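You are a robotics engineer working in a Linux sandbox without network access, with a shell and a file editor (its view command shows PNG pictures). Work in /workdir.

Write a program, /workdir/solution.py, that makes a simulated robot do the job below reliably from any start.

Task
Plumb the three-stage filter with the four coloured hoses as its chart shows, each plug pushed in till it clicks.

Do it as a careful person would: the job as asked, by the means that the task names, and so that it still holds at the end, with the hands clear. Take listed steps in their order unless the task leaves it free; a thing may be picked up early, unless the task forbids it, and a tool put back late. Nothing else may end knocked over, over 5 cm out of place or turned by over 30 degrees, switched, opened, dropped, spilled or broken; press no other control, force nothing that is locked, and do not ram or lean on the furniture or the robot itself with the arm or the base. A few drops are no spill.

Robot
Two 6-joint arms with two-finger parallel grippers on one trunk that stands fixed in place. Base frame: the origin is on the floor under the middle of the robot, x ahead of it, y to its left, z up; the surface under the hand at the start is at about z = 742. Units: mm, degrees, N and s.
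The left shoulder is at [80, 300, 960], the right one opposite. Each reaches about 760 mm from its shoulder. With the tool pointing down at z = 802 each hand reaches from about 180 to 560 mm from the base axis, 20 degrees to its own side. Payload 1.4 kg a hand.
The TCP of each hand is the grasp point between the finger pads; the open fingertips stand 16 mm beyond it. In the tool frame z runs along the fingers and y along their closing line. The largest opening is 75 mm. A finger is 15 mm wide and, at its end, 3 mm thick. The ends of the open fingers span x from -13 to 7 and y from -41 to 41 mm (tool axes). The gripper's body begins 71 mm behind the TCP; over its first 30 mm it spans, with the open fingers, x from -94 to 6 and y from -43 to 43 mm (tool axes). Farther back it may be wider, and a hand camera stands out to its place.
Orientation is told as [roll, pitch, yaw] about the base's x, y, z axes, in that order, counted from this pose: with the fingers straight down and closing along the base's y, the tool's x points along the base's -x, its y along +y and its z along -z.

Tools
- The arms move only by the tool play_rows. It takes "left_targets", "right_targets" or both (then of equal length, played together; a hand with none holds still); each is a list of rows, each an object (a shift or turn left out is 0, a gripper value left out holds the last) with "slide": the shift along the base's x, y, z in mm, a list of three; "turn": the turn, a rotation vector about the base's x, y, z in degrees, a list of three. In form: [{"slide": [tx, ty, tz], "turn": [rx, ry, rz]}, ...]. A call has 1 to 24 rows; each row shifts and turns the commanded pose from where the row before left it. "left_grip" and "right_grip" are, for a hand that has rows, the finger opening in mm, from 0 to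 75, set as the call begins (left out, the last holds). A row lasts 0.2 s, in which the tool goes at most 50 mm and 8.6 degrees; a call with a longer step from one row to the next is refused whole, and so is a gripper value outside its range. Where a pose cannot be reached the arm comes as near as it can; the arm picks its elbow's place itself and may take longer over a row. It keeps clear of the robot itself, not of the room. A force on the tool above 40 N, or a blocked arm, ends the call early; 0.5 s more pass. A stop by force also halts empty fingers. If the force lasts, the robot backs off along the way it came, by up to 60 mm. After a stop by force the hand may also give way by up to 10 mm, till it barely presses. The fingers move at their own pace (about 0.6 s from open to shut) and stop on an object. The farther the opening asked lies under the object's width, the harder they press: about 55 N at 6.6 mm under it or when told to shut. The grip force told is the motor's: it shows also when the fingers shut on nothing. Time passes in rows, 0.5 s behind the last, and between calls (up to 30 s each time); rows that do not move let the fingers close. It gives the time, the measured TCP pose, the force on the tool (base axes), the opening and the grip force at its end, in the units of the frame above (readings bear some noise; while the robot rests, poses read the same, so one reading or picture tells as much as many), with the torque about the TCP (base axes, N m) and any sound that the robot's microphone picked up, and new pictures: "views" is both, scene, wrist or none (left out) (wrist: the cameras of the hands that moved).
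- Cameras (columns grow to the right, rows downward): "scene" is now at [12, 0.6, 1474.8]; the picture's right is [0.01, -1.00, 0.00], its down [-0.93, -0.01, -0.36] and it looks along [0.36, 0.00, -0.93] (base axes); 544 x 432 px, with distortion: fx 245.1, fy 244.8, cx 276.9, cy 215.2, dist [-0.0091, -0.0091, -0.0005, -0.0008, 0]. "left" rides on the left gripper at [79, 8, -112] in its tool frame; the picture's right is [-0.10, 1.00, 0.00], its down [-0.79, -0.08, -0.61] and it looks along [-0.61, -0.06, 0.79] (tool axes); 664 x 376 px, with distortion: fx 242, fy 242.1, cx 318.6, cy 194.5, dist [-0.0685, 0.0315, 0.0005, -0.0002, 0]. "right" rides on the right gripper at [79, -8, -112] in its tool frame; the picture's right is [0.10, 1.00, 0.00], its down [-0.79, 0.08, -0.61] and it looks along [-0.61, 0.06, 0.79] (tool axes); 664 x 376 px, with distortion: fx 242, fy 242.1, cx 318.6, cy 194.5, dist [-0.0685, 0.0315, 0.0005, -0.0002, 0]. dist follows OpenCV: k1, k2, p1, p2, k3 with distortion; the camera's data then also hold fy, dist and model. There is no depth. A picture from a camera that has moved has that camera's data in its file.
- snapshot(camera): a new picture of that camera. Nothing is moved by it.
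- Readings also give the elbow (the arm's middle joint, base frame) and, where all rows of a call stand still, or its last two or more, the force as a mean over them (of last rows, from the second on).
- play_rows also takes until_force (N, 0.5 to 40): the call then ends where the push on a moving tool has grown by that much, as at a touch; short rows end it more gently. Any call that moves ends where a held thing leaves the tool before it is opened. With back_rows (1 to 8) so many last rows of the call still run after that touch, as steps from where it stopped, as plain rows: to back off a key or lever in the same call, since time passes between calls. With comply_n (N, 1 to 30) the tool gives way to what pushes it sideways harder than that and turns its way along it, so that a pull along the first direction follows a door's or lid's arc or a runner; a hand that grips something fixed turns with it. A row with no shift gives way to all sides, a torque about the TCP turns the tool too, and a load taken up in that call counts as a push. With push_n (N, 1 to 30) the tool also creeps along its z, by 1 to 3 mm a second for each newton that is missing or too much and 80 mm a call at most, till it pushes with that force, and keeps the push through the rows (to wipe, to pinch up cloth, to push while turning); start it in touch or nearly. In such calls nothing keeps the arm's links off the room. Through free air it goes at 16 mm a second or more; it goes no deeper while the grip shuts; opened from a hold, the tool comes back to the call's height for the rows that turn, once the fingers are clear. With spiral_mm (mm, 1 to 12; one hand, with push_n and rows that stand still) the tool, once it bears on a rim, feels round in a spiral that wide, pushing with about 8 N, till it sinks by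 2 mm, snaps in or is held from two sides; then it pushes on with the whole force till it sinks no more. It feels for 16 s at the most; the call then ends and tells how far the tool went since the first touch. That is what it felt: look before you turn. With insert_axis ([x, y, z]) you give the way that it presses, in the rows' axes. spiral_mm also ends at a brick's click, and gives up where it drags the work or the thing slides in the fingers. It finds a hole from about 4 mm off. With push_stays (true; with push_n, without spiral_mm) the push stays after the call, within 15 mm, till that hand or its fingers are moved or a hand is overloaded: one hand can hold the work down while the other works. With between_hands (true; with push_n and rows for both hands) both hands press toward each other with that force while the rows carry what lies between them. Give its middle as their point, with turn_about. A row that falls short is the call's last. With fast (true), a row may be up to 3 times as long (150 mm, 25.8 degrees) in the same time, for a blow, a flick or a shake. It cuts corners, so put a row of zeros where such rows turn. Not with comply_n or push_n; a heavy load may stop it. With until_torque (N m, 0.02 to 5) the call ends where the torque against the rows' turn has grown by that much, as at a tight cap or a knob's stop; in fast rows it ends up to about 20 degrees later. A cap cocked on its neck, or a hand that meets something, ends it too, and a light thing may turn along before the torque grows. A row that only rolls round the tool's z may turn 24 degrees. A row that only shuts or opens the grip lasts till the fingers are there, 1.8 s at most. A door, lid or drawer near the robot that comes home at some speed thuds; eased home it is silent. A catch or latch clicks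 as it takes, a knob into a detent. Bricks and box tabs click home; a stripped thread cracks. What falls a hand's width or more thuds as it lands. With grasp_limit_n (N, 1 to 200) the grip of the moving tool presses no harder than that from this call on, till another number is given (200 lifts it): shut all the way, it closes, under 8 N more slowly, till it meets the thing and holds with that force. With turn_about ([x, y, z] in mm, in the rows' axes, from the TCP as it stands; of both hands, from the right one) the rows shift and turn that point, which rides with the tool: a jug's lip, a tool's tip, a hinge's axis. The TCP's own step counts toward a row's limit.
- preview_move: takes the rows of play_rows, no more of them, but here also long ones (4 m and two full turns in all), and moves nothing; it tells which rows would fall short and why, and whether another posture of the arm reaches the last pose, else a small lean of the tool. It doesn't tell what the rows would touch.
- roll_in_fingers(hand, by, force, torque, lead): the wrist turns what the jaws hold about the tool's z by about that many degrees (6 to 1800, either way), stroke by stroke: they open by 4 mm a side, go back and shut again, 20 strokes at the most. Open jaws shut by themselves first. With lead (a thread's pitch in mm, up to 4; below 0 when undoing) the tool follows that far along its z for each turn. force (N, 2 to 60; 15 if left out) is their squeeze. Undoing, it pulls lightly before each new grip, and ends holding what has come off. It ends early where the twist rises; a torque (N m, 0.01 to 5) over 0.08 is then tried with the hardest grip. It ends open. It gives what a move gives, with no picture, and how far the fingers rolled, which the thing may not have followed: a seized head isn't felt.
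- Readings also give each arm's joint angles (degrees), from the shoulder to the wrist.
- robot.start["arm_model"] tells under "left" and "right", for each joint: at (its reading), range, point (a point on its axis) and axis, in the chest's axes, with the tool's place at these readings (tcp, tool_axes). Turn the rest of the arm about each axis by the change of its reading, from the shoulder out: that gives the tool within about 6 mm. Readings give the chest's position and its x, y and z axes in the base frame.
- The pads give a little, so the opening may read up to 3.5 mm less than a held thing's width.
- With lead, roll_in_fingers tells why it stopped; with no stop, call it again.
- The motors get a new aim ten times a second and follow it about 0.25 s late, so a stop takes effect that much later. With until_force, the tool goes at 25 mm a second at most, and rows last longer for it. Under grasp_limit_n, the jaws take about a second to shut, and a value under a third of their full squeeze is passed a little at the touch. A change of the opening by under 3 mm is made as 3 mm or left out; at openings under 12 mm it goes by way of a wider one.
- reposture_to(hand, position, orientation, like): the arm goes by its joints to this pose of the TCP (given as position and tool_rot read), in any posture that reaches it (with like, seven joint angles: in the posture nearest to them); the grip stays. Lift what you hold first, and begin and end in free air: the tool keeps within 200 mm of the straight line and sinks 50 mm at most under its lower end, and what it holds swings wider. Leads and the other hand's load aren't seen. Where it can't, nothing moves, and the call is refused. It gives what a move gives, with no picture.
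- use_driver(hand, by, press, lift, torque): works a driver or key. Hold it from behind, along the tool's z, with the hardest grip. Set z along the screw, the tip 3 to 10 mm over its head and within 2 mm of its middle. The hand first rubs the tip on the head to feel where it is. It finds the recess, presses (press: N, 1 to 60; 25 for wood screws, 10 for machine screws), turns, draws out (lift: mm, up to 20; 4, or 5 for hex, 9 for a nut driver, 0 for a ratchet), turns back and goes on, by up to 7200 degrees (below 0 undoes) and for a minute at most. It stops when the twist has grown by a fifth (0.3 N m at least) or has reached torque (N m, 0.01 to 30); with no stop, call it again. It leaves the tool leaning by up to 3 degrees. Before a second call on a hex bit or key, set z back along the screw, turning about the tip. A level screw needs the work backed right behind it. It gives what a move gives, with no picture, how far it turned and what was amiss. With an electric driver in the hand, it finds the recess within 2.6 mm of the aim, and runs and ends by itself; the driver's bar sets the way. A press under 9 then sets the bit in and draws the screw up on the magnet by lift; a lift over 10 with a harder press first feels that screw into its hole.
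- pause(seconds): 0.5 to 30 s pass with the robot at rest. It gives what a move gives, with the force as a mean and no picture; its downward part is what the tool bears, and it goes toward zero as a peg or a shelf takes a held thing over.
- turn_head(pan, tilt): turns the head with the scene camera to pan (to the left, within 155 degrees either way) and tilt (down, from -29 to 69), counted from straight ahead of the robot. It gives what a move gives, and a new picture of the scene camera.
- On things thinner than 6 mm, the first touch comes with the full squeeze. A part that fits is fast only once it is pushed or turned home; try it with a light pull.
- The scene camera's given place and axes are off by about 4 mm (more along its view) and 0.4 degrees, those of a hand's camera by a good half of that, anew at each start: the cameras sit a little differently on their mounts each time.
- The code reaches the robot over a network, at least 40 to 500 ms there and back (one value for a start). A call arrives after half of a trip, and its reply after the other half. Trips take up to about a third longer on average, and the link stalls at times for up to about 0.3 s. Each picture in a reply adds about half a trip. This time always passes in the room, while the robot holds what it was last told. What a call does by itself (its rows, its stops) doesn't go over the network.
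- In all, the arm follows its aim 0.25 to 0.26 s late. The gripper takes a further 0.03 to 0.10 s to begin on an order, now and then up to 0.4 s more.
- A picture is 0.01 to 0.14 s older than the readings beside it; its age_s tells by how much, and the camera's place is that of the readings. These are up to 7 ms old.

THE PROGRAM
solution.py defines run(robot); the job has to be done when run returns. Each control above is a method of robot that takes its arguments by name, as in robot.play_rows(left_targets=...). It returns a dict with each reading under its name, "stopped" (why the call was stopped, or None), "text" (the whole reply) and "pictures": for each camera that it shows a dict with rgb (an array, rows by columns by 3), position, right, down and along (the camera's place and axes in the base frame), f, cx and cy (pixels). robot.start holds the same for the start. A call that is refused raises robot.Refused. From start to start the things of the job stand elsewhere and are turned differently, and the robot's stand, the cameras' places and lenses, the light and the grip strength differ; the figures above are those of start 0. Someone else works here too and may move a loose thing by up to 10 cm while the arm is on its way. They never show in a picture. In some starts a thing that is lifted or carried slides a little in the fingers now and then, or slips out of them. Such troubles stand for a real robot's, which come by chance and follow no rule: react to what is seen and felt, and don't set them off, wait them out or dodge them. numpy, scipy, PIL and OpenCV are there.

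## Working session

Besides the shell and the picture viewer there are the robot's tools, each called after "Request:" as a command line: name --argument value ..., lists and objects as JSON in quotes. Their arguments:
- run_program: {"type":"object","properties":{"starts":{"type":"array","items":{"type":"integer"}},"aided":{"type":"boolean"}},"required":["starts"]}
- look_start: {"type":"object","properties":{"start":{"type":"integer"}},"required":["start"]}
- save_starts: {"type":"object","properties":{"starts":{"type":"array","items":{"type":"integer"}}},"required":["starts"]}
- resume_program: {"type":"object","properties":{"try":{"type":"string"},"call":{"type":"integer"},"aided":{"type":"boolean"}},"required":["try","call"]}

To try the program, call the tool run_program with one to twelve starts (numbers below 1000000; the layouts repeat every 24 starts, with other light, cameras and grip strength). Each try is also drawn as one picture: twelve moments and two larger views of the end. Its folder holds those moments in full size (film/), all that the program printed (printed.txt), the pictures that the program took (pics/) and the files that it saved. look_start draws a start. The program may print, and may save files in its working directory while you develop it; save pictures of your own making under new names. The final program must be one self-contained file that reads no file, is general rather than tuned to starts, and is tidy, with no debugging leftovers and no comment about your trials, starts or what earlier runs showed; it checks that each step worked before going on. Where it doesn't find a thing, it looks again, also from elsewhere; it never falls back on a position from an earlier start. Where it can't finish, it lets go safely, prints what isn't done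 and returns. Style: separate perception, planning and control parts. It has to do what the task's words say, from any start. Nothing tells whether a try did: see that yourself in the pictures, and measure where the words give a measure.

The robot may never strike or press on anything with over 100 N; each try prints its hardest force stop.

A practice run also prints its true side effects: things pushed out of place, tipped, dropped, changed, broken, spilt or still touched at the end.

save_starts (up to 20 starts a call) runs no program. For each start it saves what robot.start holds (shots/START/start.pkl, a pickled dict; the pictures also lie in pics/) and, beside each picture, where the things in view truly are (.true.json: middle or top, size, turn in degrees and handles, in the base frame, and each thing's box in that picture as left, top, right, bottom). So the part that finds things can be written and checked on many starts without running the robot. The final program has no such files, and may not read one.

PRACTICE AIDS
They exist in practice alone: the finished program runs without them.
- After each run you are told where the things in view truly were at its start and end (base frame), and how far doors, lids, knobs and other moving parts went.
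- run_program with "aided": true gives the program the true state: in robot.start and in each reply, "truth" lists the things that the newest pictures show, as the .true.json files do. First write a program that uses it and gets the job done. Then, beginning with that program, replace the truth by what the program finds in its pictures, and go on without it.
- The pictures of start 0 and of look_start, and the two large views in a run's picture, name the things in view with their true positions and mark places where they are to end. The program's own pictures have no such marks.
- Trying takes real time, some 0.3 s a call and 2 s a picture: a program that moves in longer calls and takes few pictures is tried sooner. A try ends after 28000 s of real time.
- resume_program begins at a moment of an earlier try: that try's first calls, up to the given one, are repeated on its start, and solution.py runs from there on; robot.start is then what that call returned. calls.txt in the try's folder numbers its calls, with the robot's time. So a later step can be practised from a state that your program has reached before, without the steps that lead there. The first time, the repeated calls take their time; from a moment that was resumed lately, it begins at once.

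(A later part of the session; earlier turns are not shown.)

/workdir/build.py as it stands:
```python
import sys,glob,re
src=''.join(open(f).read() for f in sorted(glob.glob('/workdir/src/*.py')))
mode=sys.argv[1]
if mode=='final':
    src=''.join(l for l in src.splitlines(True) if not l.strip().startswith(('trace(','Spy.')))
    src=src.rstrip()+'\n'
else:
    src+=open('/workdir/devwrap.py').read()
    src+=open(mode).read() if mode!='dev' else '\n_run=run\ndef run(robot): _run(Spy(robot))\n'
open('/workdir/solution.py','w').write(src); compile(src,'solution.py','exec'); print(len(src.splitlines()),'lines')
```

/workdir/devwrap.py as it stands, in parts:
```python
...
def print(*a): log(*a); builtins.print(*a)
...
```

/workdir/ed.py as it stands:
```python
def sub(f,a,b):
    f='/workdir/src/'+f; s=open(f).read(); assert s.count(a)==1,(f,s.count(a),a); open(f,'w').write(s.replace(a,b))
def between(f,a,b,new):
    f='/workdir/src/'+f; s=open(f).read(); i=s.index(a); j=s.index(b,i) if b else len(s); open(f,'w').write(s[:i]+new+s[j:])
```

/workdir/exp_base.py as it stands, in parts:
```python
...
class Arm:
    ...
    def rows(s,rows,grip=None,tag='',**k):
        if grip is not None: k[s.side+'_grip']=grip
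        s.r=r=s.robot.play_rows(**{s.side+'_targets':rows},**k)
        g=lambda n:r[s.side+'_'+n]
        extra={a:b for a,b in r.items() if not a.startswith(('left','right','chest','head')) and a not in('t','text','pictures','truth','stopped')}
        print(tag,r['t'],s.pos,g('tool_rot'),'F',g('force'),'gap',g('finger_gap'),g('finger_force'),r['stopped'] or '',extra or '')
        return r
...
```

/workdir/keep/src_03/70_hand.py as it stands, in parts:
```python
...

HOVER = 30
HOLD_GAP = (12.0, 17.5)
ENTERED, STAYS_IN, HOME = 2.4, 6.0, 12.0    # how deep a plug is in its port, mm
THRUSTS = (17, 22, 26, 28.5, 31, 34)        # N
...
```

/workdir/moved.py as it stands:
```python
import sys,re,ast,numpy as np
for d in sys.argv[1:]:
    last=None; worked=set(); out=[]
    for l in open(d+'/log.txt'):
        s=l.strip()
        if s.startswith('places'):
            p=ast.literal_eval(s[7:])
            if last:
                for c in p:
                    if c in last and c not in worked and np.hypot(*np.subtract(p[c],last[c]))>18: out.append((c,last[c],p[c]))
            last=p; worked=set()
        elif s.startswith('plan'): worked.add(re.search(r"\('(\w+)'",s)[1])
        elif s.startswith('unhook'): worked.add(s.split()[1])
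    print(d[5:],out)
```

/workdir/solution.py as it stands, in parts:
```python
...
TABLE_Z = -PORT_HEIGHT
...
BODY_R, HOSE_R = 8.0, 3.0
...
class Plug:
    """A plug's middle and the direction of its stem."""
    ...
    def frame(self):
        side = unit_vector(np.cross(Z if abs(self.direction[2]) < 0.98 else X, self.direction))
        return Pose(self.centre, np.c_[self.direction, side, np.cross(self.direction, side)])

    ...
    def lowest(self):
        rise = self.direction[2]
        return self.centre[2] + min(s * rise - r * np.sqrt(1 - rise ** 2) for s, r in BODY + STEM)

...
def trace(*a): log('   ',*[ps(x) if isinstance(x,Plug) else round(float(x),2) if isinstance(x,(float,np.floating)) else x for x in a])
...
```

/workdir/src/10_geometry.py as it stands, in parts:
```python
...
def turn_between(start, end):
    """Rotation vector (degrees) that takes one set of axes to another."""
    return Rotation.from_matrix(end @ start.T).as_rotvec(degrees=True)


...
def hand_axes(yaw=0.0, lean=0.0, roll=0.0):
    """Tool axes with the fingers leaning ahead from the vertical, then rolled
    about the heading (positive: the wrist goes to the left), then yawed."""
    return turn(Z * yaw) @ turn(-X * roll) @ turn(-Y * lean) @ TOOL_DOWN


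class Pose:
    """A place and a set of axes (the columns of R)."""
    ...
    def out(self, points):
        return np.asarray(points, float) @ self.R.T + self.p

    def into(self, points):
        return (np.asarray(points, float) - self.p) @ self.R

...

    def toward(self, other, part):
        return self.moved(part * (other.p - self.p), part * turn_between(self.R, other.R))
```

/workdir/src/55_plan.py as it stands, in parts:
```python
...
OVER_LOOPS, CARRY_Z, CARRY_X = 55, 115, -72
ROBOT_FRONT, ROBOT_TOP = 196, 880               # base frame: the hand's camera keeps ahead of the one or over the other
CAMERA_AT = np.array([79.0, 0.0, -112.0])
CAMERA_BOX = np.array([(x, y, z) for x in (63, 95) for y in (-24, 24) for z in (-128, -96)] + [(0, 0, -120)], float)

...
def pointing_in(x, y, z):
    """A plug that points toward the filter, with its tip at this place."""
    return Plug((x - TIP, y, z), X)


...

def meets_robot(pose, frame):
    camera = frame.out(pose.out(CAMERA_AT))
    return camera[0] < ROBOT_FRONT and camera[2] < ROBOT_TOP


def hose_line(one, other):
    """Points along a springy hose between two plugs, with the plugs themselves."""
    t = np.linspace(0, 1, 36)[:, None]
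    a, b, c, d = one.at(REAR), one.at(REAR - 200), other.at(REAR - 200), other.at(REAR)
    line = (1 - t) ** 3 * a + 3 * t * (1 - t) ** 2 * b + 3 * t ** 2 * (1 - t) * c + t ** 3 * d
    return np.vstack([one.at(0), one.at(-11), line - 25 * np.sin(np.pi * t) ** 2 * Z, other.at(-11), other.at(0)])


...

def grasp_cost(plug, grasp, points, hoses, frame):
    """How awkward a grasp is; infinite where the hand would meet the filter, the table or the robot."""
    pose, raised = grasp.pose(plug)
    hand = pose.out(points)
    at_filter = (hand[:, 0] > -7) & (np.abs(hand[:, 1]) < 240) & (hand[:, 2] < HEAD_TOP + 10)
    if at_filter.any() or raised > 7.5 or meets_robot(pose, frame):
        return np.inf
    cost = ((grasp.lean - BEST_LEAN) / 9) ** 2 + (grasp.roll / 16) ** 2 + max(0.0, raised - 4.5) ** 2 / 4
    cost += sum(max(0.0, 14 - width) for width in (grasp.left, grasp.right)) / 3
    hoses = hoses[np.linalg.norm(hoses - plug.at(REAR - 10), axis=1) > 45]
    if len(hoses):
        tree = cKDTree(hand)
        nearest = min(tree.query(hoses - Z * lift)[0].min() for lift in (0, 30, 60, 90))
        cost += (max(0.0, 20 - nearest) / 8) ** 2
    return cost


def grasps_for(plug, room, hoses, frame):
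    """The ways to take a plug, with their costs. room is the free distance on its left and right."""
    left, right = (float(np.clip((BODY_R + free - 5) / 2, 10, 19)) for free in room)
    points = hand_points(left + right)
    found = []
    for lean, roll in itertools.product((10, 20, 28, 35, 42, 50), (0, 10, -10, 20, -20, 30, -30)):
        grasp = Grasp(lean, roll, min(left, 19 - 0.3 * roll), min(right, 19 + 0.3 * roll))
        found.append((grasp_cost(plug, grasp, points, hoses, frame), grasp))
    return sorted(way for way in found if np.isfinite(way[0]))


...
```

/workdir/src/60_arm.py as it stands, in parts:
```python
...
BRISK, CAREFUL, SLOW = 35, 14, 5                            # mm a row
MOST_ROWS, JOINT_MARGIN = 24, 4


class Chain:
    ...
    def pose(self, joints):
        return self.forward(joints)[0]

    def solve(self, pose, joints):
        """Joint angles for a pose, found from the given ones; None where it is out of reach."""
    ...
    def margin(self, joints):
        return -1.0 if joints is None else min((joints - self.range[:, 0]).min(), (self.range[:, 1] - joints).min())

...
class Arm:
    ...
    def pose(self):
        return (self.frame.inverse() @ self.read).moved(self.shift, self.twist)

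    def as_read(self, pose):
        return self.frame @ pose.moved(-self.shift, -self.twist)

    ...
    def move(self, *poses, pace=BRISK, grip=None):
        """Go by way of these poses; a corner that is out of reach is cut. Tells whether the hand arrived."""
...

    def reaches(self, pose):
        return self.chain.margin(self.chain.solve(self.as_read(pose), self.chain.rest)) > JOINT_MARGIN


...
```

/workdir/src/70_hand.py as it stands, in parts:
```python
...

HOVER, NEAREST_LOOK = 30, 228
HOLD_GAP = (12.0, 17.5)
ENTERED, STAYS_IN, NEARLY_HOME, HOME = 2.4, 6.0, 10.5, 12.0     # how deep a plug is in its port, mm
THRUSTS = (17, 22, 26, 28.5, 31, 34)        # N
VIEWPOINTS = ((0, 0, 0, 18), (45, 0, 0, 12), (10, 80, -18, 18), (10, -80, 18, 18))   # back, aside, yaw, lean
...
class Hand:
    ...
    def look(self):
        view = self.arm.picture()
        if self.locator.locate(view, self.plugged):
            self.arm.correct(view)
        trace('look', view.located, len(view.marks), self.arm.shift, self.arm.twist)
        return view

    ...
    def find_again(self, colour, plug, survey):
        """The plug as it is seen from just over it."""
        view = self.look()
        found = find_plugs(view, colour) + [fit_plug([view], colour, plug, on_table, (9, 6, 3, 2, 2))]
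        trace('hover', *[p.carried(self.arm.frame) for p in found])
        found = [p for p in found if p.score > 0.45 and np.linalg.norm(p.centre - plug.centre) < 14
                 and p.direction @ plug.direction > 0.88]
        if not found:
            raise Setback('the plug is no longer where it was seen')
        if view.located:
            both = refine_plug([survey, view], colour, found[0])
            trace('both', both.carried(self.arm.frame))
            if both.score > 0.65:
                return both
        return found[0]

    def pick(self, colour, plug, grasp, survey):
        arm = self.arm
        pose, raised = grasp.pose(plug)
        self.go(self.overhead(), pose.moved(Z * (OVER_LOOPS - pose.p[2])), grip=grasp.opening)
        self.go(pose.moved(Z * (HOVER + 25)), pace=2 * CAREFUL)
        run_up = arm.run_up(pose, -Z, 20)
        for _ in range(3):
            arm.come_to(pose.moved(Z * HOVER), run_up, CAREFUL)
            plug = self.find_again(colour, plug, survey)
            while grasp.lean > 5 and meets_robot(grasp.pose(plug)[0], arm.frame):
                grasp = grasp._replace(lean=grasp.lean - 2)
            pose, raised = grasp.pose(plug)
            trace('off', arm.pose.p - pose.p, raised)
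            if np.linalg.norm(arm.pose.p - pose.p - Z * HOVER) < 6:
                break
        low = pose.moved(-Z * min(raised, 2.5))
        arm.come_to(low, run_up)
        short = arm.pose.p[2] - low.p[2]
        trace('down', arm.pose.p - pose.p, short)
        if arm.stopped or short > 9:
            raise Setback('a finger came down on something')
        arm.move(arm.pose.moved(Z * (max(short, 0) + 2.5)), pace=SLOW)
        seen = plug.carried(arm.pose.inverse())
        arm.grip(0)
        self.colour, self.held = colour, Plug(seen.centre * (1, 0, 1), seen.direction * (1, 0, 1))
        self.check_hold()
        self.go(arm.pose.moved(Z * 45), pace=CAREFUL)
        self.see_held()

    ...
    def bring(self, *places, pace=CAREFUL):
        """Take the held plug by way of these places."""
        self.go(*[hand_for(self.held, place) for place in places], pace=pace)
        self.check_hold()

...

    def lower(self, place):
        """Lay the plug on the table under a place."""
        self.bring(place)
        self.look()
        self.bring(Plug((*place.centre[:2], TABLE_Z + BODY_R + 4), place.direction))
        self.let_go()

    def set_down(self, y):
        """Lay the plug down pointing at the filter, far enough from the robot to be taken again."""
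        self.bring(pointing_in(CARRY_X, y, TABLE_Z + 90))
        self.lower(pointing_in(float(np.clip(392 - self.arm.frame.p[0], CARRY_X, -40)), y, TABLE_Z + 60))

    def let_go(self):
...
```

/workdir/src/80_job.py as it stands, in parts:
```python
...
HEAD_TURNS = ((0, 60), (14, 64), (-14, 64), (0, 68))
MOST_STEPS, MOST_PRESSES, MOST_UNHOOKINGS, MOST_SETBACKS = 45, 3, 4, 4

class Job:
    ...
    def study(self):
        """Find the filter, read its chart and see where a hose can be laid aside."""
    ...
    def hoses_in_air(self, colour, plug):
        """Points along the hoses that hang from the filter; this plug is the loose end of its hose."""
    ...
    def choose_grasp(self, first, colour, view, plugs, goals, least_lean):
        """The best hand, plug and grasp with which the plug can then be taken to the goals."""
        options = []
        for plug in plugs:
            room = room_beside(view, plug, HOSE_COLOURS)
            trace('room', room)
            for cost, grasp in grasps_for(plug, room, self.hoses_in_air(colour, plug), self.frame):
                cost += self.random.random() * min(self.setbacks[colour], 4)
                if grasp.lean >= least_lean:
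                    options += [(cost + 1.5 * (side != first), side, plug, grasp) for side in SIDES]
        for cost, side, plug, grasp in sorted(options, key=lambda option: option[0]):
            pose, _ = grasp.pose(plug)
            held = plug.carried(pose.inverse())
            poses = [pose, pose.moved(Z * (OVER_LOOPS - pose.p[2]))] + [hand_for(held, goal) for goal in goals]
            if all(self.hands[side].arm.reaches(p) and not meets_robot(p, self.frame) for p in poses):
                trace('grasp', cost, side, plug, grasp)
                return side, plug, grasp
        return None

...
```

```bash
cd /workdir && cat > e8.py <<'E'

def run(robot):
    job=Job(robot); job.study(); h=job.hands['left']; arm=h.arm; arm.frame=Pose(np.zeros(3),np.eye(3))
    arm.move(Pose((400,100,930),hand_axes(0,25)))
    def prev(pose):
        over=Pose((*pose.p[:2],930),pose.R); rows=[]
        for a,b in ((arm.read,over),(over,pose)): rows.append(dict(slide=(b.p-a.p).tolist(),turn=turn_between(a.R,b.R).tolist()))
        return robot.preview_move(left_targets=rows)
    print({k:v for k,v in prev(Pose((300,90,765),hand_axes(0,40))).items()})
    print({k:v for k,v in prev(Pose((400,90,765),hand_axes(0,40))).items()})
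    for y,yaw,lean,roll in ((0,0,35,0),(100,0,35,0),(100,0,20,0),(100,0,50,0),(100,30,35,0),(100,-30,35,0),(100,60,35,0),(180,0,35,0),(250,0,35,0),(330,0,35,0),(100,0,35,20),(-60,0,35,0),(0,0,10,0),(200,50,35,0)):
        lo,hi=200,420
        for _ in range(7):
            m=(lo+hi)/2; t=prev(Pose((m,y,760),hand_axes(yaw,lean,roll)))['text']
            if 'short by' in t: lo=m; why=t[t.find('row'):][:90]
            else: hi=m
        print(y,yaw,lean,roll,round(hi),np.round(Pose((hi,y,760),hand_axes(yaw,lean,roll)).out(CAMERA_AT+8*Y)),why.replace('\n',' '))
E
python build.py e8.py
```

```text
1887 lines
```

Request:
run_program --starts '[7]' --aided true

```text
start 7: the program ran to its end; ended at 26 s after 104 calls; force stops 0; side effects: none; picture: runs/020_start7/film.png
truly, at the start (base frame, mm): red hose middle [288.0, -67.0, 746.0]; red hose plug middle [389.0, -73.0, 749.0], turned 69.0 degrees; red hose plug middle [368.0, -129.0, 749.0], turned 69.0 degrees; yellow hose middle [237.0, 117.0, 746.0]; yellow hose plug middle [326.0, 167.0, 749.0], turned 102.0 degrees; yellow hose plug middle [338.0, 108.0, 749.0], turned 102.0 degrees; green hose middle [324.0, -187.0, 746.0]; green hose plug middle [425.0, -178.0, 749.0], turned 78.0 degrees; green hose plug middle [412.0, -236.0, 749.0], turned 78.0 degrees; blue hose middle [299.0, 37.0, 746.0]; blue hose plug middle [400.0, 42.0, 749.0], turned 75.0 degrees; blue hose plug middle [385.0, -16.0, 749.0], turned 76.0 degrees; scaled disc middle [365.0, -425.0, 750.0], turned -90.0 degrees; spray guard middle [425.0, -555.0, 872.0], turned -90.0 degrees; short divider middle [615.0, 463.0, 771.0], turned 0.0 degrees; long divider middle [615.0, 497.0, 771.0], turned 0.0 degrees
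truly, at the end (base frame, mm): red hose middle [288.0, -67.0, 746.0]; red hose plug middle [389.0, -73.0, 749.0], turned 69.0 degrees; red hose plug middle [368.0, -129.0, 749.0], turned 69.0 degrees; yellow hose middle [237.0, 117.0, 746.0]; yellow hose plug middle [326.0, 167.0, 749.0], turned 102.0 degrees; yellow hose plug middle [338.0, 108.0, 749.0], turned 102.0 degrees; green hose middle [324.0, -187.0, 746.0]; green hose plug middle [425.0, -178.0, 749.0], turned 78.0 degrees; green hose plug middle [412.0, -236.0, 749.0], turned 78.0 degrees; blue hose middle [299.0, 37.0, 746.0]; blue hose plug middle [400.0, 42.0, 749.0], turned 75.0 degrees; blue hose plug middle [385.0, -16.0, 749.0], turned 76.0 degrees; knurled nut middle [425.0, -555.0, 890.0], turned -90.0 degrees; spray guard middle [425.0, -555.0, 872.0], turned -90.0 degrees; black disc middle [425.0, -555.0, 868.0], turned -90.0 degrees; scaled disc middle [365.0, -425.0, 750.0], turned -90.0 degrees
5.0, 'tilt': 90, 'foot_top_z': [741.0, 758.0]}, {'name': 'blue hose plug', 'centre': [385.0, -16.0, 749.0], 'size': [16.0, 16.0, 45.0], 'yaw': 76.0, 'tilt': 90, 'foot_top_z': [741.0, 757.0]}, {'name': 'knurled nut', 'centre': [425.0, -555.0, 890.0], 'size': [28.0, 28.0, 17.0], 'yaw': -90.0, 'tilt': 0, 'foot_top_z': [882.0, 899.0]}, {'name': 'spray guard', 'centre': [425.0, -555.0, 872.0], 'size': [60.0, 60.0, 20.0], 'yaw': -90.0, 'tilt': 0, 'foot_top_z': [861.0, 882.0]}, {'name': 'black disc', 'centre': [425.0, -555.0, 868.0], 'size': [50.0, 50.0, 17.0], 'yaw': -90.0, 'tilt': 0, 'foot_top_z': [859.0, 876.0]}, {'name': 'scaled disc', 'centre': [365.0, -425.0, 750.0], 'size': [50.0, 50.0, 17.0], 'yaw': -90.0, 'tilt': 0, 'foot_top_z': [741.0, 758.0]}], 'pictures': {}}
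0 0 35 0 320 [191.   8. 806.] row 2 (row 2: the arm would meet the robot's body; short by 54.0 mm and 0.0 degrees; no cl
100 0 35 0 320 [191. 108. 806.] row 2 (row 2: the arm would meet the robot's body; short by 56.0 mm and 0.0 degrees; no cl
100 0 20 0 303 [191. 108. 838.] row 2 (row 2: the arm would meet the robot's body; short by 20.0 mm and 0.0 degrees; no cl
100 0 50 0 325 [189. 108. 771.] row 2 (row 2: the arm would meet the robot's body; short by 98.0 mm and 0.0 degrees; anoth
100 30 35 0 308 [193.  42. 806.] row 2 (row 2: the arm would meet the robot's body; short by 53.0 mm and 0.0 degrees; no cl
100 -30 35 0 300 [192. 171. 806.] row 2 (row 2: the arm would meet the robot's body; short by 57.0 mm and 0.0 degrees; no cl
100 60 35 0 272 [201.  -8. 806.] row 2 (row 2: joint 6 at its end (1 is at the shoulder); short by 64.0 mm and 1.0 degrees;
180 0 35 0 320 [191. 188. 806.] row 2 (row 2: the arm would meet the robot's body; short by 56.0 mm and 0.0 degrees; no cl
250 0 35 0 320 [191. 258. 806.] row 2 (row 2: the arm would meet the robot's body; short by 57.0 mm and 0.0 degrees; no cl
330 0 35 0 320 [191. 338. 806.] row 2 (row 2: the arm would meet the robot's body; short by 57.0 mm and 0.0 degrees; no cl
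100 0 35 20 320 [191. 123. 801.] row 2 (row 2: the arm would meet the robot's body; short by 58.0 mm and 0.0 degrees; no cl
-60 0 35 0 320 [191. -52. 806.] row 2 (row 2: the arm would meet the robot's body; short by 57.0 mm and 0.0 degrees; no cl
0 0 10 0 279 [182.   8. 857.] row 2 (row 2: the arm would meet the robot's body; short by 4.0 mm and 0.0 degrees; no cle
200 50 35 0 279 [190. 106. 806.] row 2 (row 2: the arm would meet the robot's body; short by 55.0 mm and 0.0 degrees; no cl
```

```bash
cd /workdir && python - <<'E'
from ed import *
sub('55_plan.py',"""ROBOT_FRONT, ROBOT_TOP = 196, 880               # base frame: the hand's camera keeps ahead of the one or over the other
""","")
between('55_plan.py','def meets_robot','def hose_line','')
sub('55_plan.py','def grasp_cost(plug, grasp, points, hoses, frame):','def grasp_cost(plug, grasp, points, hoses):')
sub('55_plan.py','would meet the filter, the table or the robot.','would meet the filter or the table.')
sub('55_plan.py',' or raised > 7.5 or meets_robot(pose, frame):',' or raised > 7.5:')
sub('55_plan.py','def grasps_for(plug, room, hoses, frame):','def grasps_for(plug, room, hoses):')
sub('55_plan.py','grasp_cost(plug, grasp, points, hoses, frame), grasp)','grasp_cost(plug, grasp, points, hoses), grasp)')
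sub('55_plan.py',"CAMERA_AT = np.array([79.0, 0.0, -112.0])\n","")
sub('80_job.py','self.hoses_in_air(colour, plug), self.frame)','self.hoses_in_air(colour, plug))')
sub('80_job.py','if all(self.hands[side].arm.reaches(p) and not meets_robot(p, self.frame) for p in poses):','if all(map(self.hands[side].arm.reaches, poses)):')
sub('60_arm.py',"MOST_ROWS, JOINT_MARGIN = 24, 4\n","MOST_ROWS, JOINT_MARGIN = 24, 4\nROBOT_FRONT, ROBOT_TOP = 200, 878       # base frame: the hand's camera keeps ahead of the one or over the other\n")
sub('60_arm.py',"""    def reaches(self, pose):
        return self.chain.margin(self.chain.solve(self.as_read(pose), self.chain.rest)) > JOINT_MARGIN
""","""    def meets_robot(self, pose):
        x, _, z = self.as_read(pose).out(self.camera.p)
        return x < ROBOT_FRONT and z < ROBOT_TOP

    def reaches(self, pose):
        joints = self.chain.solve(self.as_read(pose), self.chain.rest)
        return self.chain.margin(joints) > JOINT_MARGIN and not self.meets_robot(pose)
""")
sub('70_hand.py',"while grasp.lean > 5 and meets_robot(grasp.pose(plug)[0], arm.frame):","while grasp.lean > 5 and arm.meets_robot(grasp.pose(plug)[0]):")
sub('70_hand.py','''        found = [p for p in found if p.score > 0.45 and np.linalg.norm(p.centre - plug.centre) < 14
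                 and p.direction @ plug.direction > 0.88]
''','''        found = [p for p in found if p.score > 0.45 and p.direction @ plug.direction > 0.88
                 and np.linalg.norm(plug.frame().into(p.centre) / SAME_PLUG) < 1]
''')
sub('70_hand.py',"if both.score > 0.65:","if both.score > 0.65 and both.lowest() > TABLE_Z - 4.5:")
sub('70_hand.py',"HOLD_GAP = (12.0, 17.5)\n","HOLD_GAP = (12.0, 17.5)\nSAME_PLUG = (24, 14, 14)                    # how far off a plug may be seen again: along, aside and up\n")
sub('70_hand.py','''    def lower(self, place):
        """Lay the plug on the table under a place."""
        self.bring(place)
        self.look()
        self.bring(Plug((*place.centre[:2], TABLE_Z + BODY_R + 4), place.direction))
''','''    def lower(self, *places):
        """Lay the plug on the table under the last of these places."""
        self.bring(*places)
        self.look()
        self.bring(Plug((*places[-1].centre[:2], TABLE_Z + BODY_R + 4), places[-1].direction))
''')
sub('70_hand.py','''        self.bring(pointing_in(CARRY_X, y, TABLE_Z + 90))
        self.lower(pointing_in(float(np.clip(392 - self.arm.frame.p[0], CARRY_X, -40)), y, TABLE_Z + 60))
''','''        x = float(np.clip(NEAREST_TIP - self.arm.frame.p[0], CARRY_X, -40))
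        self.lower(pointing_in(CARRY_X, y, TABLE_Z + 90), pointing_in(x, y, TABLE_Z + 60))
''')
sub('70_hand.py',"HOVER, NEAREST_LOOK = 30, 228\n","HOVER = 30\nNEAREST_LOOK, NEAREST_TIP = 228, 392        # base frame: of a hand that looks, and of a plug that is laid down\n")
sub('80_job.py',"= 45, 3, 4, 4","= 60, 3, 4, 4")
between('10_geometry.py','\n    def toward(',None,'\n')
E
grep -n "toward(" src/*.py; python build.py dev; grep -n -A4 "^def grasps_for" src/55_plan.py | head -3; python - <<'E'
import re,collections
s=open('/workdir/solution.py').read().split('import builtins')[0]
s=''.join(l for l in s.splitlines(True) if not l.strip().startswith(('trace(','Spy.')))
names=set(re.findall(r'def (\w+)',s))|set(re.findall(r'\b([A-Z][A-Z_]{2,})\b',s))|set(re.findall(r'self\.(\w+)',s))
print([n for n in names if len(re.findall(r'\b'+n+r'\b',s))<2])
print([ (i+1,len(l)) for i,l in enumerate(s.splitlines()) if len(l)>120])
E
```

```text
1871 lines
163:def grasps_for(plug, room, hoses):
164-    """The ways to take a plug, with their costs. room is the free distance on its left and right."""
165-    left, right = (float(np.clip((BODY_R + free - 5) / 2, 10, 19)) for free in room)
['__matmul__', 'SOFTENER', 'INTER_LINEAR', 'TM_CCOEFF_NORMED', 'OUT', 'WASHER', 'CARBON', 'MAINS', 'BORDER_REPLICATE', 'MORPH_ELLIPSE', 'CC_STAT_AREA', 'OSC', 'AWT', 'FONT_HERSHEY_SIMPLEX', 'SEDIMENT']
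[]
```

Request:
run_program --starts '[79,66,48,57,67,53,61,64]'

```text
start 79: the program ran to its end; ended at 651 s after 396 calls; force stops 0; side effects: none; picture: runs/021_start79/film.png
truly, at the start (base frame, mm): red hose middle [288.0, -67.0, 746.0]; red hose plug middle [389.0, -73.0, 749.0], turned 69.0 degrees; red hose plug middle [368.0, -129.0, 749.0], turned 69.0 degrees; yellow hose middle [237.0, 117.0, 746.0]; yellow hose plug middle [326.0, 167.0, 749.0], turned 102.0 degrees; yellow hose plug middle [338.0, 108.0, 749.0], turned 102.0 degrees; green hose middle [324.0, -187.0, 746.0]; green hose plug middle [425.0, -178.0, 749.0], turned 78.0 degrees; green hose plug middle [412.0, -236.0, 749.0], turned 78.0 degrees; blue hose middle [299.0, 37.0, 746.0]; blue hose plug middle [400.0, 42.0, 749.0], turned 75.0 degrees; blue hose plug middle [385.0, -16.0, 749.0], turned 76.0 degrees; scaled disc middle [365.0, -425.0, 750.0], turned -90.0 degrees; spray guard middle [425.0, -555.0, 872.0], turned -90.0 degrees; short divider middle [615.0, 463.0, 771.0], turned 0.0 degrees; long divider middle [615.0, 497.0, 771.0], turned 0.0 degrees
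truly, at the end (base frame, mm): red hose middle [371.0, 118.0, 858.0]; red hose plug middle [466.0, 150.0, 869.0], turned 89.0 degrees; red hose plug middle [466.0, 87.0, 869.0], turned 90.0 degrees; yellow hose middle [370.0, 11.0, 860.0]; yellow hose plug middle [466.0, 43.0, 870.0], turned 91.0 degrees; yellow hose plug middle [466.0, -18.0, 870.0], turned 90.0 degrees; green hose middle [370.0, -93.0, 860.0]; green hose plug middle [466.0, -62.0, 870.0], turned 91.0 degrees; green hose plug middle [466.0, -123.0, 869.0], turned 90.0 degrees; blue hose middle [371.0, -198.0, 858.0]; blue hose plug middle [466.0, -167.0, 869.0], turned 90.0 degrees; blue hose plug middle [466.0, -230.0, 870.0], turned 90.0 degrees; knurled nut middle [425.0, -555.0, 890.0], turned -90.0 degrees; spray guard middle [425.0, -555.0, 872.0], turned -90.0 degrees; black disc middle [425.0, -555.0, 868.0], turned -90.0 degrees; scaled disc middle [365.0, -425.0, 750.0], turned -90.0 degrees

start 66: the program ran to its end; ended at 630 s after 379 calls; force stops 0; side effects: none; picture: runs/021_start66/film.png
truly, at the start (base frame, mm): red hose middle [280.0, -28.0, 746.0]; red hose plug middle [381.0, -21.0, 749.0], turned 76.0 degrees; red hose plug middle [367.0, -80.0, 749.0], turned 76.0 degrees; yellow hose middle [320.0, 249.0, 746.0]; yellow hose plug middle [421.0, 251.0, 749.0], turned 74.0 degrees; yellow hose plug middle [405.0, 194.0, 749.0], turned 74.0 degrees; green hose middle [295.0, -198.0, 746.0]; green hose plug middle [374.0, -134.0, 749.0], turned 112.0 degrees; green hose plug middle [396.0, -190.0, 749.0], turned 112.0 degrees; blue hose middle [283.0, 54.0, 746.0]; blue hose plug middle [376.0, 93.0, 749.0], turned 96.0 degrees; blue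 hose plug middle [382.0, 34.0, 749.0], turned 96.0 degrees; scaled disc middle [365.0, -375.0, 750.0], turned -90.0 degrees; spray guard middle [425.0, -505.0, 872.0], turned -90.0 degrees; black disc middle [425.0, -505.0, 868.0], turned -90.0 degrees; short divider middle [615.0, 513.0, 771.0], turned 0.0 degrees
truly, at the end (base frame, mm): red hose middle [371.0, 168.0, 859.0]; red hose plug middle [466.0, 200.0, 870.0], turned 90.0 degrees; red hose plug middle [466.0, 137.0, 869.0], turned 90.0 degrees; yellow hose middle [370.0, 61.0, 860.0]; yellow hose plug middle [466.0, 93.0, 870.0], turned 91.0 degrees; yellow hose plug middle [466.0, 32.0, 869.0], turned 90.0 degrees; green hose middle [370.0, -43.0, 859.0]; green hose plug middle [466.0, -12.0, 870.0], turned 91.0 degrees; green hose plug middle [466.0, -73.0, 869.0], turned 90.0 degrees; blue hose middle [370.0, -148.0, 857.0]; blue hose plug middle [465.0, -117.0, 869.0], turned 90.0 degrees; blue hose plug middle [466.0, -180.0, 869.0], turned 91.0 degrees; knurled nut middle [425.0, -505.0, 890.0], turned -90.0 degrees; spray guard middle [425.0, -505.0, 872.0], turned -90.0 degrees; black disc middle [425.0, -505.0, 868.0], turned -90.0 degrees; scaled disc middle [365.0, -375.0, 750.0], turned -90.0 degrees

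start 48: the program ran to its end; ended at 727 s after 456 calls; force stops 0; side effects: none; picture: runs/021_start48/film.png
truly, at the start (base frame, mm): red hose middle [234.0, 62.0, 746.0]; red hose plug middle [328.0, 98.0, 749.0], turned 94.0 degrees; red hose plug middle [332.0, 38.0, 749.0], turned 94.0 degrees; yellow hose middle [274.0, 296.0, 748.0]; yellow hose plug middle [365.0, 332.0, 749.0], turned 95.0 degrees; yellow hose plug middle [370.0, 301.0, 750.0], turned 110.0 degrees; green hose middle [276.0, -59.0, 746.0]; green hose plug middle [372.0, -89.0, 749.0], turned 55.0 degrees; green hose plug middle [338.0, -138.0, 749.0], turned 55.0 degrees; blue hose middle [253.0, 236.0, 748.0]; blue hose plug middle [351.0, 223.0, 750.0], turned 65.0 degrees; blue hose plug middle [334.0, 176.0, 749.0], turned 70.0 degrees; knurled nut middle [375.0, -405.0, 890.0], turned -90.0 degrees; spray guard middle [375.0, -405.0, 872.0], turned -90.0 degrees; black disc middle [375.0, -405.0, 868.0], turned -90.0 degrees; scaled disc middle [315.0, -275.0, 750.0], turned -90.0 degrees
truly, at the end (base frame, mm): red hose middle [321.0, 267.0, 859.0]; red hose plug middle [416.0, 300.0, 870.0], turned 90.0 degrees; red hose plug middle [416.0, 237.0, 869.0], turned 90.0 degrees; yellow hose middle [320.0, 163.0, 867.0]; yellow hose plug middle [416.0, 132.0, 869.0], turned -90.0 degrees; yellow hose plug middle [416.0, 193.0, 870.0], turned -90.0 degrees; green hose middle [320.0, 58.0, 859.0]; green hose plug middle [416.0, 88.0, 870.0], turned 90.0 degrees; green hose plug middle [416.0, 27.0, 870.0], turned 90.0 degrees; blue hose middle [321.0, -49.0, 858.0]; blue hose plug middle [416.0, -17.0, 869.0], turned 90.0 degrees; blue hose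 plug middle [416.0, -80.0, 869.0], turned 90.0 degrees; knurled nut middle [375.0, -405.0, 890.0], turned -90.0 degrees; spray guard middle [375.0, -405.0, 872.0], turned -90.0 degrees; black disc middle [375.0, -405.0, 868.0], turned -90.0 degrees; scrap tray middle [285.0, -550.0, 756.0], turned -90.0 degrees
Trying again: the second blue plug lies where it cannot be grasped.
Trying again: the second blue plug lies where it cannot be grasped.
Trying again: the second blue plug lies where it cannot be grasped.
Trying again: the second blue plug lies where it cannot be grasped.

start 57: the program ran to its end; ended at 628 s after 384 calls; force stops 1, the hardest at 40 N; side effects: none; picture: runs/021_start57/film.png
truly, at the start (base frame, mm): red hose middle [323.0, 6.0, 746.0]; red hose plug middle [422.0, 27.0, 749.0], turned 85.0 degrees; red hose plug middle [416.0, -33.0, 749.0], turned 85.0 degrees; yellow hose middle [229.0, 177.0, 747.0]; yellow hose plug middle [289.0, 255.0, 750.0], turned 127.0 degrees; yellow hose plug middle [304.0, 234.0, 750.0], turned 144.0 degrees; green hose middle [285.0, -75.0, 746.0]; green hose plug middle [385.0, -91.0, 749.0], turned 64.0 degrees; green hose plug middle [358.0, -145.0, 749.0], turned 64.0 degrees; blue hose middle [244.0, 141.0, 749.0]; blue hose plug middle [347.0, 121.0, 749.0], turned 62.0 degrees; blue hose plug middle [303.0, 56.0, 750.0], turned 53.0 degrees; scaled disc middle [365.0, -325.0, 750.0], turned -90.0 degrees; knurled nut middle [425.0, -455.0, 890.0], turned -90.0 degrees; spray guard middle [425.0, -455.0, 872.0], turned -90.0 degrees; black disc middle [425.0, -455.0, 868.0], turned -90.0 degrees
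truly, at the end (base frame, mm): red hose middle [370.0, 217.0, 858.0]; red hose plug middle [466.0, 250.0, 869.0], turned 90.0 degrees; red hose plug middle [466.0, 187.0, 869.0], turned 90.0 degrees; yellow hose middle [370.0, 112.0, 859.0]; yellow hose plug middle [466.0, 143.0, 870.0], turned 90.0 degrees; yellow hose plug middle [466.0, 82.0, 869.0], turned 90.0 degrees; green hose middle [370.0, 7.0, 859.0]; green hose plug middle [466.0, 38.0, 870.0], turned 90.0 degrees; green hose plug middle [466.0, -23.0, 869.0], turned 90.0 degrees; blue hose middle [370.0, -98.0, 858.0]; blue hose plug middle [466.0, -67.0, 870.0], turned 90.0 degrees; blue hose plug middle [466.0, -130.0, 869.0], turned 90.0 degrees; knurled nut middle [425.0, -455.0, 890.0], turned -90.0 degrees; spray guard middle [425.0, -455.0, 872.0], turned -90.0 degrees; black disc middle [425.0, -455.0, 868.0], turned -90.0 degrees; scrap tray middle [335.0, -600.0, 756.0], turned -90.0 degrees

start 67: the program ran to its end; ended at 653 s after 419 calls; force stops 0; side effects: none; picture: runs/021_start67/film.png
truly, at the start (base frame, mm): red hose middle [316.0, -149.0, 749.0]; red hose plug middle [398.0, -90.0, 749.0], turned -36.0 degrees; red hose plug middle [347.0, -52.0, 751.0], turned -36.0 degrees; yellow hose middle [259.0, 106.0, 748.0]; yellow hose plug middle [364.0, 108.0, 749.0], turned 73.0 degrees; yellow hose plug middle [333.0, 33.0, 750.0], turned 64.0 degrees; green hose middle [319.0, -243.0, 746.0]; green hose plug middle [416.0, -241.0, 749.0], turned 73.0 degrees; green hose plug middle [411.0, -285.0, 749.0], turned 81.0 degrees; blue hose middle [328.0, 44.0, 746.0]; blue hose plug middle [426.0, 65.0, 749.0], turned 83.0 degrees; blue hose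 plug middle [422.0, 5.0, 749.0], turned 85.0 degrees; scaled disc middle [365.0, -475.0, 750.0], turned -90.0 degrees; short divider middle [615.0, 413.0, 771.0], turned 0.0 degrees; long divider middle [615.0, 447.0, 771.0], turned 0.0 degrees; short divider middle [615.0, 481.0, 771.0], turned 0.0 degrees
truly, at the end (base frame, mm): red hose middle [370.0, 68.0, 866.0]; red hose plug middle [466.0, 37.0, 870.0], turned -90.0 degrees; red hose plug middle [466.0, 100.0, 869.0], turned -90.0 degrees; yellow hose middle [370.0, -38.0, 859.0]; yellow hose plug middle [466.0, -7.0, 870.0], turned 90.0 degrees; yellow hose plug middle [466.0, -68.0, 869.0], turned 90.0 degrees; green hose middle [370.0, -142.0, 859.0]; green hose plug middle [466.0, -112.0, 869.0], turned 90.0 degrees; green hose plug middle [466.0, -173.0, 870.0], turned 90.0 degrees; blue hose middle [370.0, -248.0, 860.0]; blue hose plug middle [466.0, -217.0, 869.0], turned 90.0 degrees; blue hose plug middle [466.0, -280.0, 870.0], turned 90.0 degrees; knurled nut middle [425.0, -605.0, 890.0], turned -90.0 degrees; spray guard middle [425.0, -605.0, 872.0], turned -90.0 degrees; black disc middle [425.0, -605.0, 868.0], turned -90.0 degrees; scaled disc middle [365.0, -475.0, 750.0], turned -90.0 degrees

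start 53: the program ran to its end; ended at 608 s after 353 calls; force stops 1, the hardest at 40 N; side effects: none; picture: runs/021_start53/film.png
truly, at the start (base frame, mm): red hose middle [333.0, 0.0, 746.0]; red hose plug middle [429.0, 37.0, 749.0], turned 95.0 degrees; red hose plug middle [429.0, -22.0, 749.0], turned 96.0 degrees; yellow hose middle [324.0, 220.0, 746.0]; yellow hose plug middle [422.0, 249.0, 749.0], turned 89.0 degrees; yellow hose plug middle [420.0, 189.0, 749.0], turned 89.0 degrees; green hose middle [260.0, -74.0, 746.0]; green hose plug middle [344.0, -117.0, 749.0], turned 47.0 degrees; green hose plug middle [337.0, -134.0, 749.0], turned 67.0 degrees; blue hose middle [263.0, 120.0, 746.0]; blue hose plug middle [364.0, 116.0, 749.0], turned 71.0 degrees; blue hose plug middle [345.0, 60.0, 749.0], turned 71.0 degrees; scaled disc middle [365.0, -325.0, 750.0], turned -90.0 degrees; knurled nut middle [425.0, -455.0, 890.0], turned -90.0 degrees; spray guard middle [425.0, -455.0, 872.0], turned -90.0 degrees; black disc middle [425.0, -455.0, 868.0], turned -90.0 degrees
truly, at the end (base frame, mm): red hose middle [370.0, 218.0, 860.0]; red hose plug middle [466.0, 250.0, 870.0], turned 90.0 degrees; red hose plug middle [466.0, 187.0, 869.0], turned 90.0 degrees; yellow hose middle [370.0, 112.0, 859.0]; yellow hose plug middle [466.0, 143.0, 870.0], turned 90.0 degrees; yellow hose plug middle [466.0, 82.0, 870.0], turned 90.0 degrees; green hose middle [370.0, 8.0, 860.0]; green hose plug middle [466.0, 38.0, 870.0], turned 90.0 degrees; green hose plug middle [466.0, -23.0, 869.0], turned 90.0 degrees; blue hose middle [370.0, -99.0, 860.0]; blue hose plug middle [466.0, -67.0, 869.0], turned 90.0 degrees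; blue hose plug middle [466.0, -130.0, 870.0], turned 90.0 degrees; knurled nut middle [425.0, -455.0, 890.0], turned -90.0 degrees; spray guard middle [425.0, -455.0, 872.0], turned -90.0 degrees; black disc middle [425.0, -455.0, 868.0], turned -90.0 degrees; scrap tray middle [335.0, -600.0, 756.0], turned -90.0 degrees

start 61: the program ran to its end; ended at 812 s after 521 calls; force stops 0; side effects: none; picture: runs/021_start61/film.png
truly, at the start (base frame, mm): red hose middle [265.0, -53.0, 746.0]; red hose plug middle [363.0, -33.0, 749.0], turned 87.0 degrees; red hose plug middle [359.0, -75.0, 749.0], turned 95.0 degrees; yellow hose middle [254.0, 184.0, 746.0]; yellow hose plug middle [350.0, 217.0, 749.0], turned 92.0 degrees; yellow hose plug middle [352.0, 157.0, 749.0], turned 92.0 degrees; green hose middle [321.0, -135.0, 746.0]; green hose plug middle [421.0, -147.0, 749.0], turned 65.0 degrees; green hose plug middle [397.0, -202.0, 749.0], turned 66.0 degrees; blue hose middle [301.0, 84.0, 746.0]; blue hose plug middle [403.0, 87.0, 749.0], turned 74.0 degrees; blue hose plug middle [386.0, 29.0, 749.0], turned 74.0 degrees; scaled disc middle [365.0, -375.0, 750.0], turned -90.0 degrees; knurled nut middle [425.0, -505.0, 890.0], turned -90.0 degrees; spray guard middle [425.0, -505.0, 872.0], turned -90.0 degrees; black disc middle [425.0, -505.0, 868.0], turned -90.0 degrees
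truly, at the end (base frame, mm): red hose middle [371.0, 168.0, 858.0]; red hose plug middle [466.0, 200.0, 870.0], turned 90.0 degrees; red hose plug middle [466.0, 137.0, 869.0], turned 90.0 degrees; yellow hose middle [370.0, 61.0, 858.0]; yellow hose plug middle [466.0, 93.0, 870.0], turned 90.0 degrees; yellow hose plug middle [466.0, 32.0, 869.0], turned 90.0 degrees; green hose middle [371.0, -43.0, 859.0]; green hose plug middle [466.0, -12.0, 870.0], turned 90.0 degrees; green hose plug middle [466.0, -73.0, 869.0], turned 90.0 degrees; blue hose middle [370.0, -148.0, 859.0]; blue hose plug middle [466.0, -117.0, 870.0], turned 90.0 degrees; blue hose plug middle [466.0, -180.0, 870.0], turned 91.0 degrees; knurled nut middle [425.0, -505.0, 890.0], turned -90.0 degrees; spray guard middle [425.0, -505.0, 872.0], turned -90.0 degrees; black disc middle [425.0, -505.0, 868.0], turned -90.0 degrees; scrap tray middle [335.0, -650.0, 756.0], turned -90.0 degrees
Trying again: the fingers hold no plug (opening 0 mm).
Trying again: no red plug is seen.
Trying again: no red plug is seen.
Trying again: no red plug is seen.

start 64: the program ran to its end; ended at 600 s after 372 calls; force stops 0; side effects: none; picture: runs/021_start64/film.png
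truly, at the start (base frame, mm): red hose middle [293.0, -21.0, 746.0]; red hose plug middle [391.0, 4.0, 749.0], turned 87.0 degrees; red hose plug middle [388.0, -56.0, 749.0], turned 87.0 degrees; yellow hose middle [261.0, 184.0, 746.0]; yellow hose plug middle [347.0, 236.0, 749.0], turned 104.0 degrees; yellow hose plug middle [362.0, 178.0, 749.0], turned 103.0 degrees; green hose middle [320.0, -238.0, 745.0]; green hose plug middle [396.0, -172.0, 749.0], turned 114.0 degrees; green hose plug middle [421.0, -227.0, 750.0], turned 114.0 degrees; blue hose middle [278.0, 104.0, 746.0]; blue hose plug middle [380.0, 116.0, 749.0], turned 80.0 degrees; blue hose plug middle [367.0, 57.0, 749.0], turned 79.0 degrees; scaled disc middle [365.0, -375.0, 750.0], turned -90.0 degrees; knurled nut middle [425.0, -505.0, 890.0], turned -90.0 degrees; spray guard middle [425.0, -505.0, 872.0], turned -90.0 degrees; black disc middle [425.0, -505.0, 868.0], turned -90.0 degrees
truly, at the end (base frame, mm): red hose middle [370.0, 168.0, 860.0]; red hose plug middle [466.0, 200.0, 870.0], turned 90.0 degrees; red hose plug middle [466.0, 137.0, 869.0], turned 90.0 degrees; yellow hose middle [370.0, 61.0, 859.0]; yellow hose plug middle [466.0, 93.0, 870.0], turned 90.0 degrees; yellow hose plug middle [466.0, 32.0, 870.0], turned 90.0 degrees; green hose middle [370.0, -43.0, 860.0]; green hose plug middle [466.0, -12.0, 870.0], turned 90.0 degrees; green hose plug middle [466.0, -73.0, 869.0], turned 90.0 degrees; blue hose middle [371.0, -149.0, 859.0]; blue hose plug middle [466.0, -117.0, 869.0], turned 90.0 degrees; blue hose plug middle [466.0, -180.0, 870.0], turned 91.0 degrees; knurled nut middle [425.0, -505.0, 890.0], turned -90.0 degrees; spray guard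 middle [425.0, -505.0, 872.0], turned -90.0 degrees; black disc middle [425.0, -505.0, 868.0], turned -90.0 degrees; scrap tray middle [335.0, -650.0, 756.0], turned -90.0 degrees
```

```bash
cd /workdir; cp -r src keep/src_05; for s in 48 61; do echo == $s; n=$(grep -n "Trying" runs/021_start$s/log.txt | head -1 | cut -d: -f1); sed -n "$((n-17)),$((n+16))p" runs/021_start$s/log.txt | cut -c1-170; done; python moved.py runs/021_start*
```

```text
== 48
87 132.7 l 15 [393.2, -24.8, 888.9] [-5.0, -34.5, 3.3] F [-6.5, -1.8, 2.2] gap 14.3 55.0   
    press 17 16.02 
88 136.9 l 18 [393.7, -24.8, 888.8] [-4.7, -34.1, 3.0] F [-7.2, -2.4, 1.5] gap 14.3 55.3   
    press 22 16.47 
89 141.7 l 20 [394.0, -24.7, 888.3] [-5.0, -34.1, 3.1] F [-13.8, 4.3, 1.1] gap 14.7 54.8   
    press 26 16.52 
90 146.2 l 20 [397.3, -25.1, 888.1] [-5.5, -34.6, 3.7] F [-8.2, -0.5, 0.2] gap 14.7 55.2  snap 
    press 28.5 20.1 snap
91 147.6 l 4 [394.6, -27.2, 888.2] [-5.8, -34.0, 3.5] F [0.7, -1.8, 0.5] gap 14.7 55.1   
92 148.6 l 1 [394.9, -27.5, 888.2] [-5.8, -34.1, 3.4] F [-1.5, 0.8, 0.1] gap 31.7 0.0   
93 149.8 l 3 [392.1, -27.3, 922.0] [-5.9, -33.9, 3.6] F [-1.2, 1.7, -2.6] gap 31.7 0.1   
    INSERTED 6 True
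94 151.4 l 5 [277.8, -100.6, 939.2] [-6.0, -18.8, 3.4] F [-1.8, 4.8, -2.7] gap 74.5 0.1   
95 None snapshot left  
    look True 15 [15.7 20.  -9.1] [ 5.1 -1.6 -1.1]
    survey [394.3 -87.4 753.9] yaw -19.0 rise -22.8 sc 1.06
    room (np.float64(35.0), np.float64(35.0))
Trying again: the second blue plug lies where it cannot be grasped.
96 156.5 l 19 [239.9, 498.3, 989.5] [-2.5, -19.9, 41.8] F [-2.0, -3.0, -3.7] gap 74.5 0.0   
97 160.7 r 16 [354.8, -39.0, 949.6] [4.4, -25.9, -4.2] F [-1.8, -2.9, -1.4] gap 75.0 0.0   
98 None snapshot right  
    look True 19 [ 5.1 -2.4 -5.5] [-2.   1.7  2.6]
    depths {6: [14.7], 7: [0.0]}
99 164.7 r 16 [253.6, -511.1, 984.4] [2.6, -25.1, -43.8] F [-0.6, 2.6, -1.6] gap 75.0 0.1   
100 None snapshot scene  
    places {'blue': [-39.0, -204.0]}
101 168.4 r 14 [278.1, -90.4, 930.7] [2.3, -19.7, -3.3] F [-1.7, -4.5, -1.3] gap 75.0 0.0   
102 None snapshot right  
    look True 14 [ 5.4 -2.5 -4.1] [-1.8  1.7  2.5]
    survey [392.4 -86.9 754.9] yaw -18.0 rise -26.0 sc 0.81
    room (np.float64(35.0), np.float64(35.0))
Trying again: the second blue plug lies where it cannot be grasped.
103 170.5 r 4 [356.9, -35.9, 945.1] [2.1, -26.3, -3.0] F [-2.8, -5.8, -3.3] gap 75.0 0.0   
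104 None snapshot right  
== 61
    look True 11 [  3.8   9.1 -11.7] [1.3 6.1 0.1]
    held [-26.8  -0.3  21.6] [-88.7  -1.5  46.1] 3.0 [447.2 205.1 877. ] yaw -2.6 rise -1.2 sc 0.59 tip [-13.4 190.6   7. ]
370 587.6 l 6 [432.7, 191.4, 895.7] [-0.9, -32.2, 1.1] F [-10.9, 0.7, -0.8] gap 13.3 60.6   
371 589.3 l 5 [433.3, 191.8, 895.1] [-1.2, -31.6, 1.6] F [-10.2, 1.4, 0.7] gap 13.3 60.1   
372 591.1 l 6 [433.7, 192.0, 894.3] [-1.4, -32.2, 1.5] F [-10.3, 0.4, 0.8] gap 13.3 59.3   
373 592.8 l 5 [434.3, 192.0, 893.9] [-1.0, -31.7, 1.4] F [-12.7, 1.3, -0.9] gap 13.3 60.2   
374 None snapshot left  
    look True 8 [  2.2  11.3 -11.6] [0.9 6.2 0.1]
    held [-27.7  -0.4  20.8] [-90.4  -1.1  42.8] -0.09 [448.  203.3 875.4] yaw 0.4 rise 0.2 sc 0.64 tip [-12.6 189.9   6. ]
375 594.8 l 5 [435.4, 192.5, 894.6] [-1.1, -30.2, 1.0] F [-14.9, 4.3, -2.6] gap 13.3 60.3   
376 596.5 l 5 [435.7, 192.8, 894.9] [-0.8, -30.3, 0.8] F [-11.1, 1.7, -1.2] gap 13.3 60.2   
377 598.1 l 5 [436.1, 192.9, 895.1] [-0.6, -30.4, 1.0] F [-13.9, 1.5, -0.5] gap 13.3 60.5   
378 599.7 l 5 [436.6, 193.0, 895.1] [-0.9, -30.2, 1.3] F [-14.1, 2.1, -0.7] gap 13.3 60.1   
379 None snapshot left  
    look True 9 [  1.1  10.2 -11.4] [0.8 6.3 0.1]
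    held [-26.9  -0.3  19.3] [-90.6  -0.8  42.2] 0.23 [447.6 203.5 877.4] yaw 0.5 rise -1.1 sc 0.68 tip [-12.9 190.3   7.5]
380 602.3 l 12 [451.9, 189.0, 902.0] [-1.9, -32.3, 2.0] F [0.5, -1.2, -0.5] gap 0.0 45.7 stopped in row 6 (left hand): the held thing left the tool; the commanded pose is
Trying again: the fingers hold no plug (opening 0 mm).
381 603.8 l 1 [458.2, 191.5, 904.7] [-1.6, -33.9, 2.1] F [-0.1, 0.0, 1.4] gap 31.9 0.1   
382 605.0 l 3 [455.2, 190.8, 941.5] [-1.9, -34.5, 2.2] F [-0.5, 0.2, -1.5] gap 31.9 0.1   
383 606.6 l 3 [414.2, 159.8, 954.1] [-1.2, -31.5, 0.5] F [0.7, 0.2, -0.7] gap 74.7 0.1   
384 None snapshot left  
    look True 12 [  4.8  18.  -11.8] [2.  5.5 0.5]
    depths {0: [], 1: [13.5]}
385 610.2 l 12 [254.0, 502.0, 991.9] [-5.6, -28.1, 42.2] F [1.7, -0.2, 1.7] gap 74.7 0.1   
386 None snapshot scene  
    places {'red': [-38.0, 180.0]}
387 613.4 l 11 [326.9, 176.8, 936.7] [-2.2, -23.1, 0.9] F [0.4, -1.0, 1.2] gap 74.7 0.1   
388 None snapshot left  
    look True 12 [ 4.8 18.5 -8.9] [2.2 5.1 0.4]
    survey
389 615.6 l 3 [286.1, 172.6, 932.9] [-2.3, -17.4, 0.3] F [-1.2, 0.7, -1.5] gap 74.7 0.2   
390 None snapshot left  
    look True 9 [ 5.1 21.3 -7.2] [2.7 4.9 0.7]
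021_start48 [('blue', [-39.0, -204.0], [-68.0, -153.0])]
021_start53 []
021_start57 []
021_start61 [('red', [-38.0, 180.0], [-112.0, 177.0])]
021_start64 []
021_start66 []
021_start67 []
021_start79 []
```

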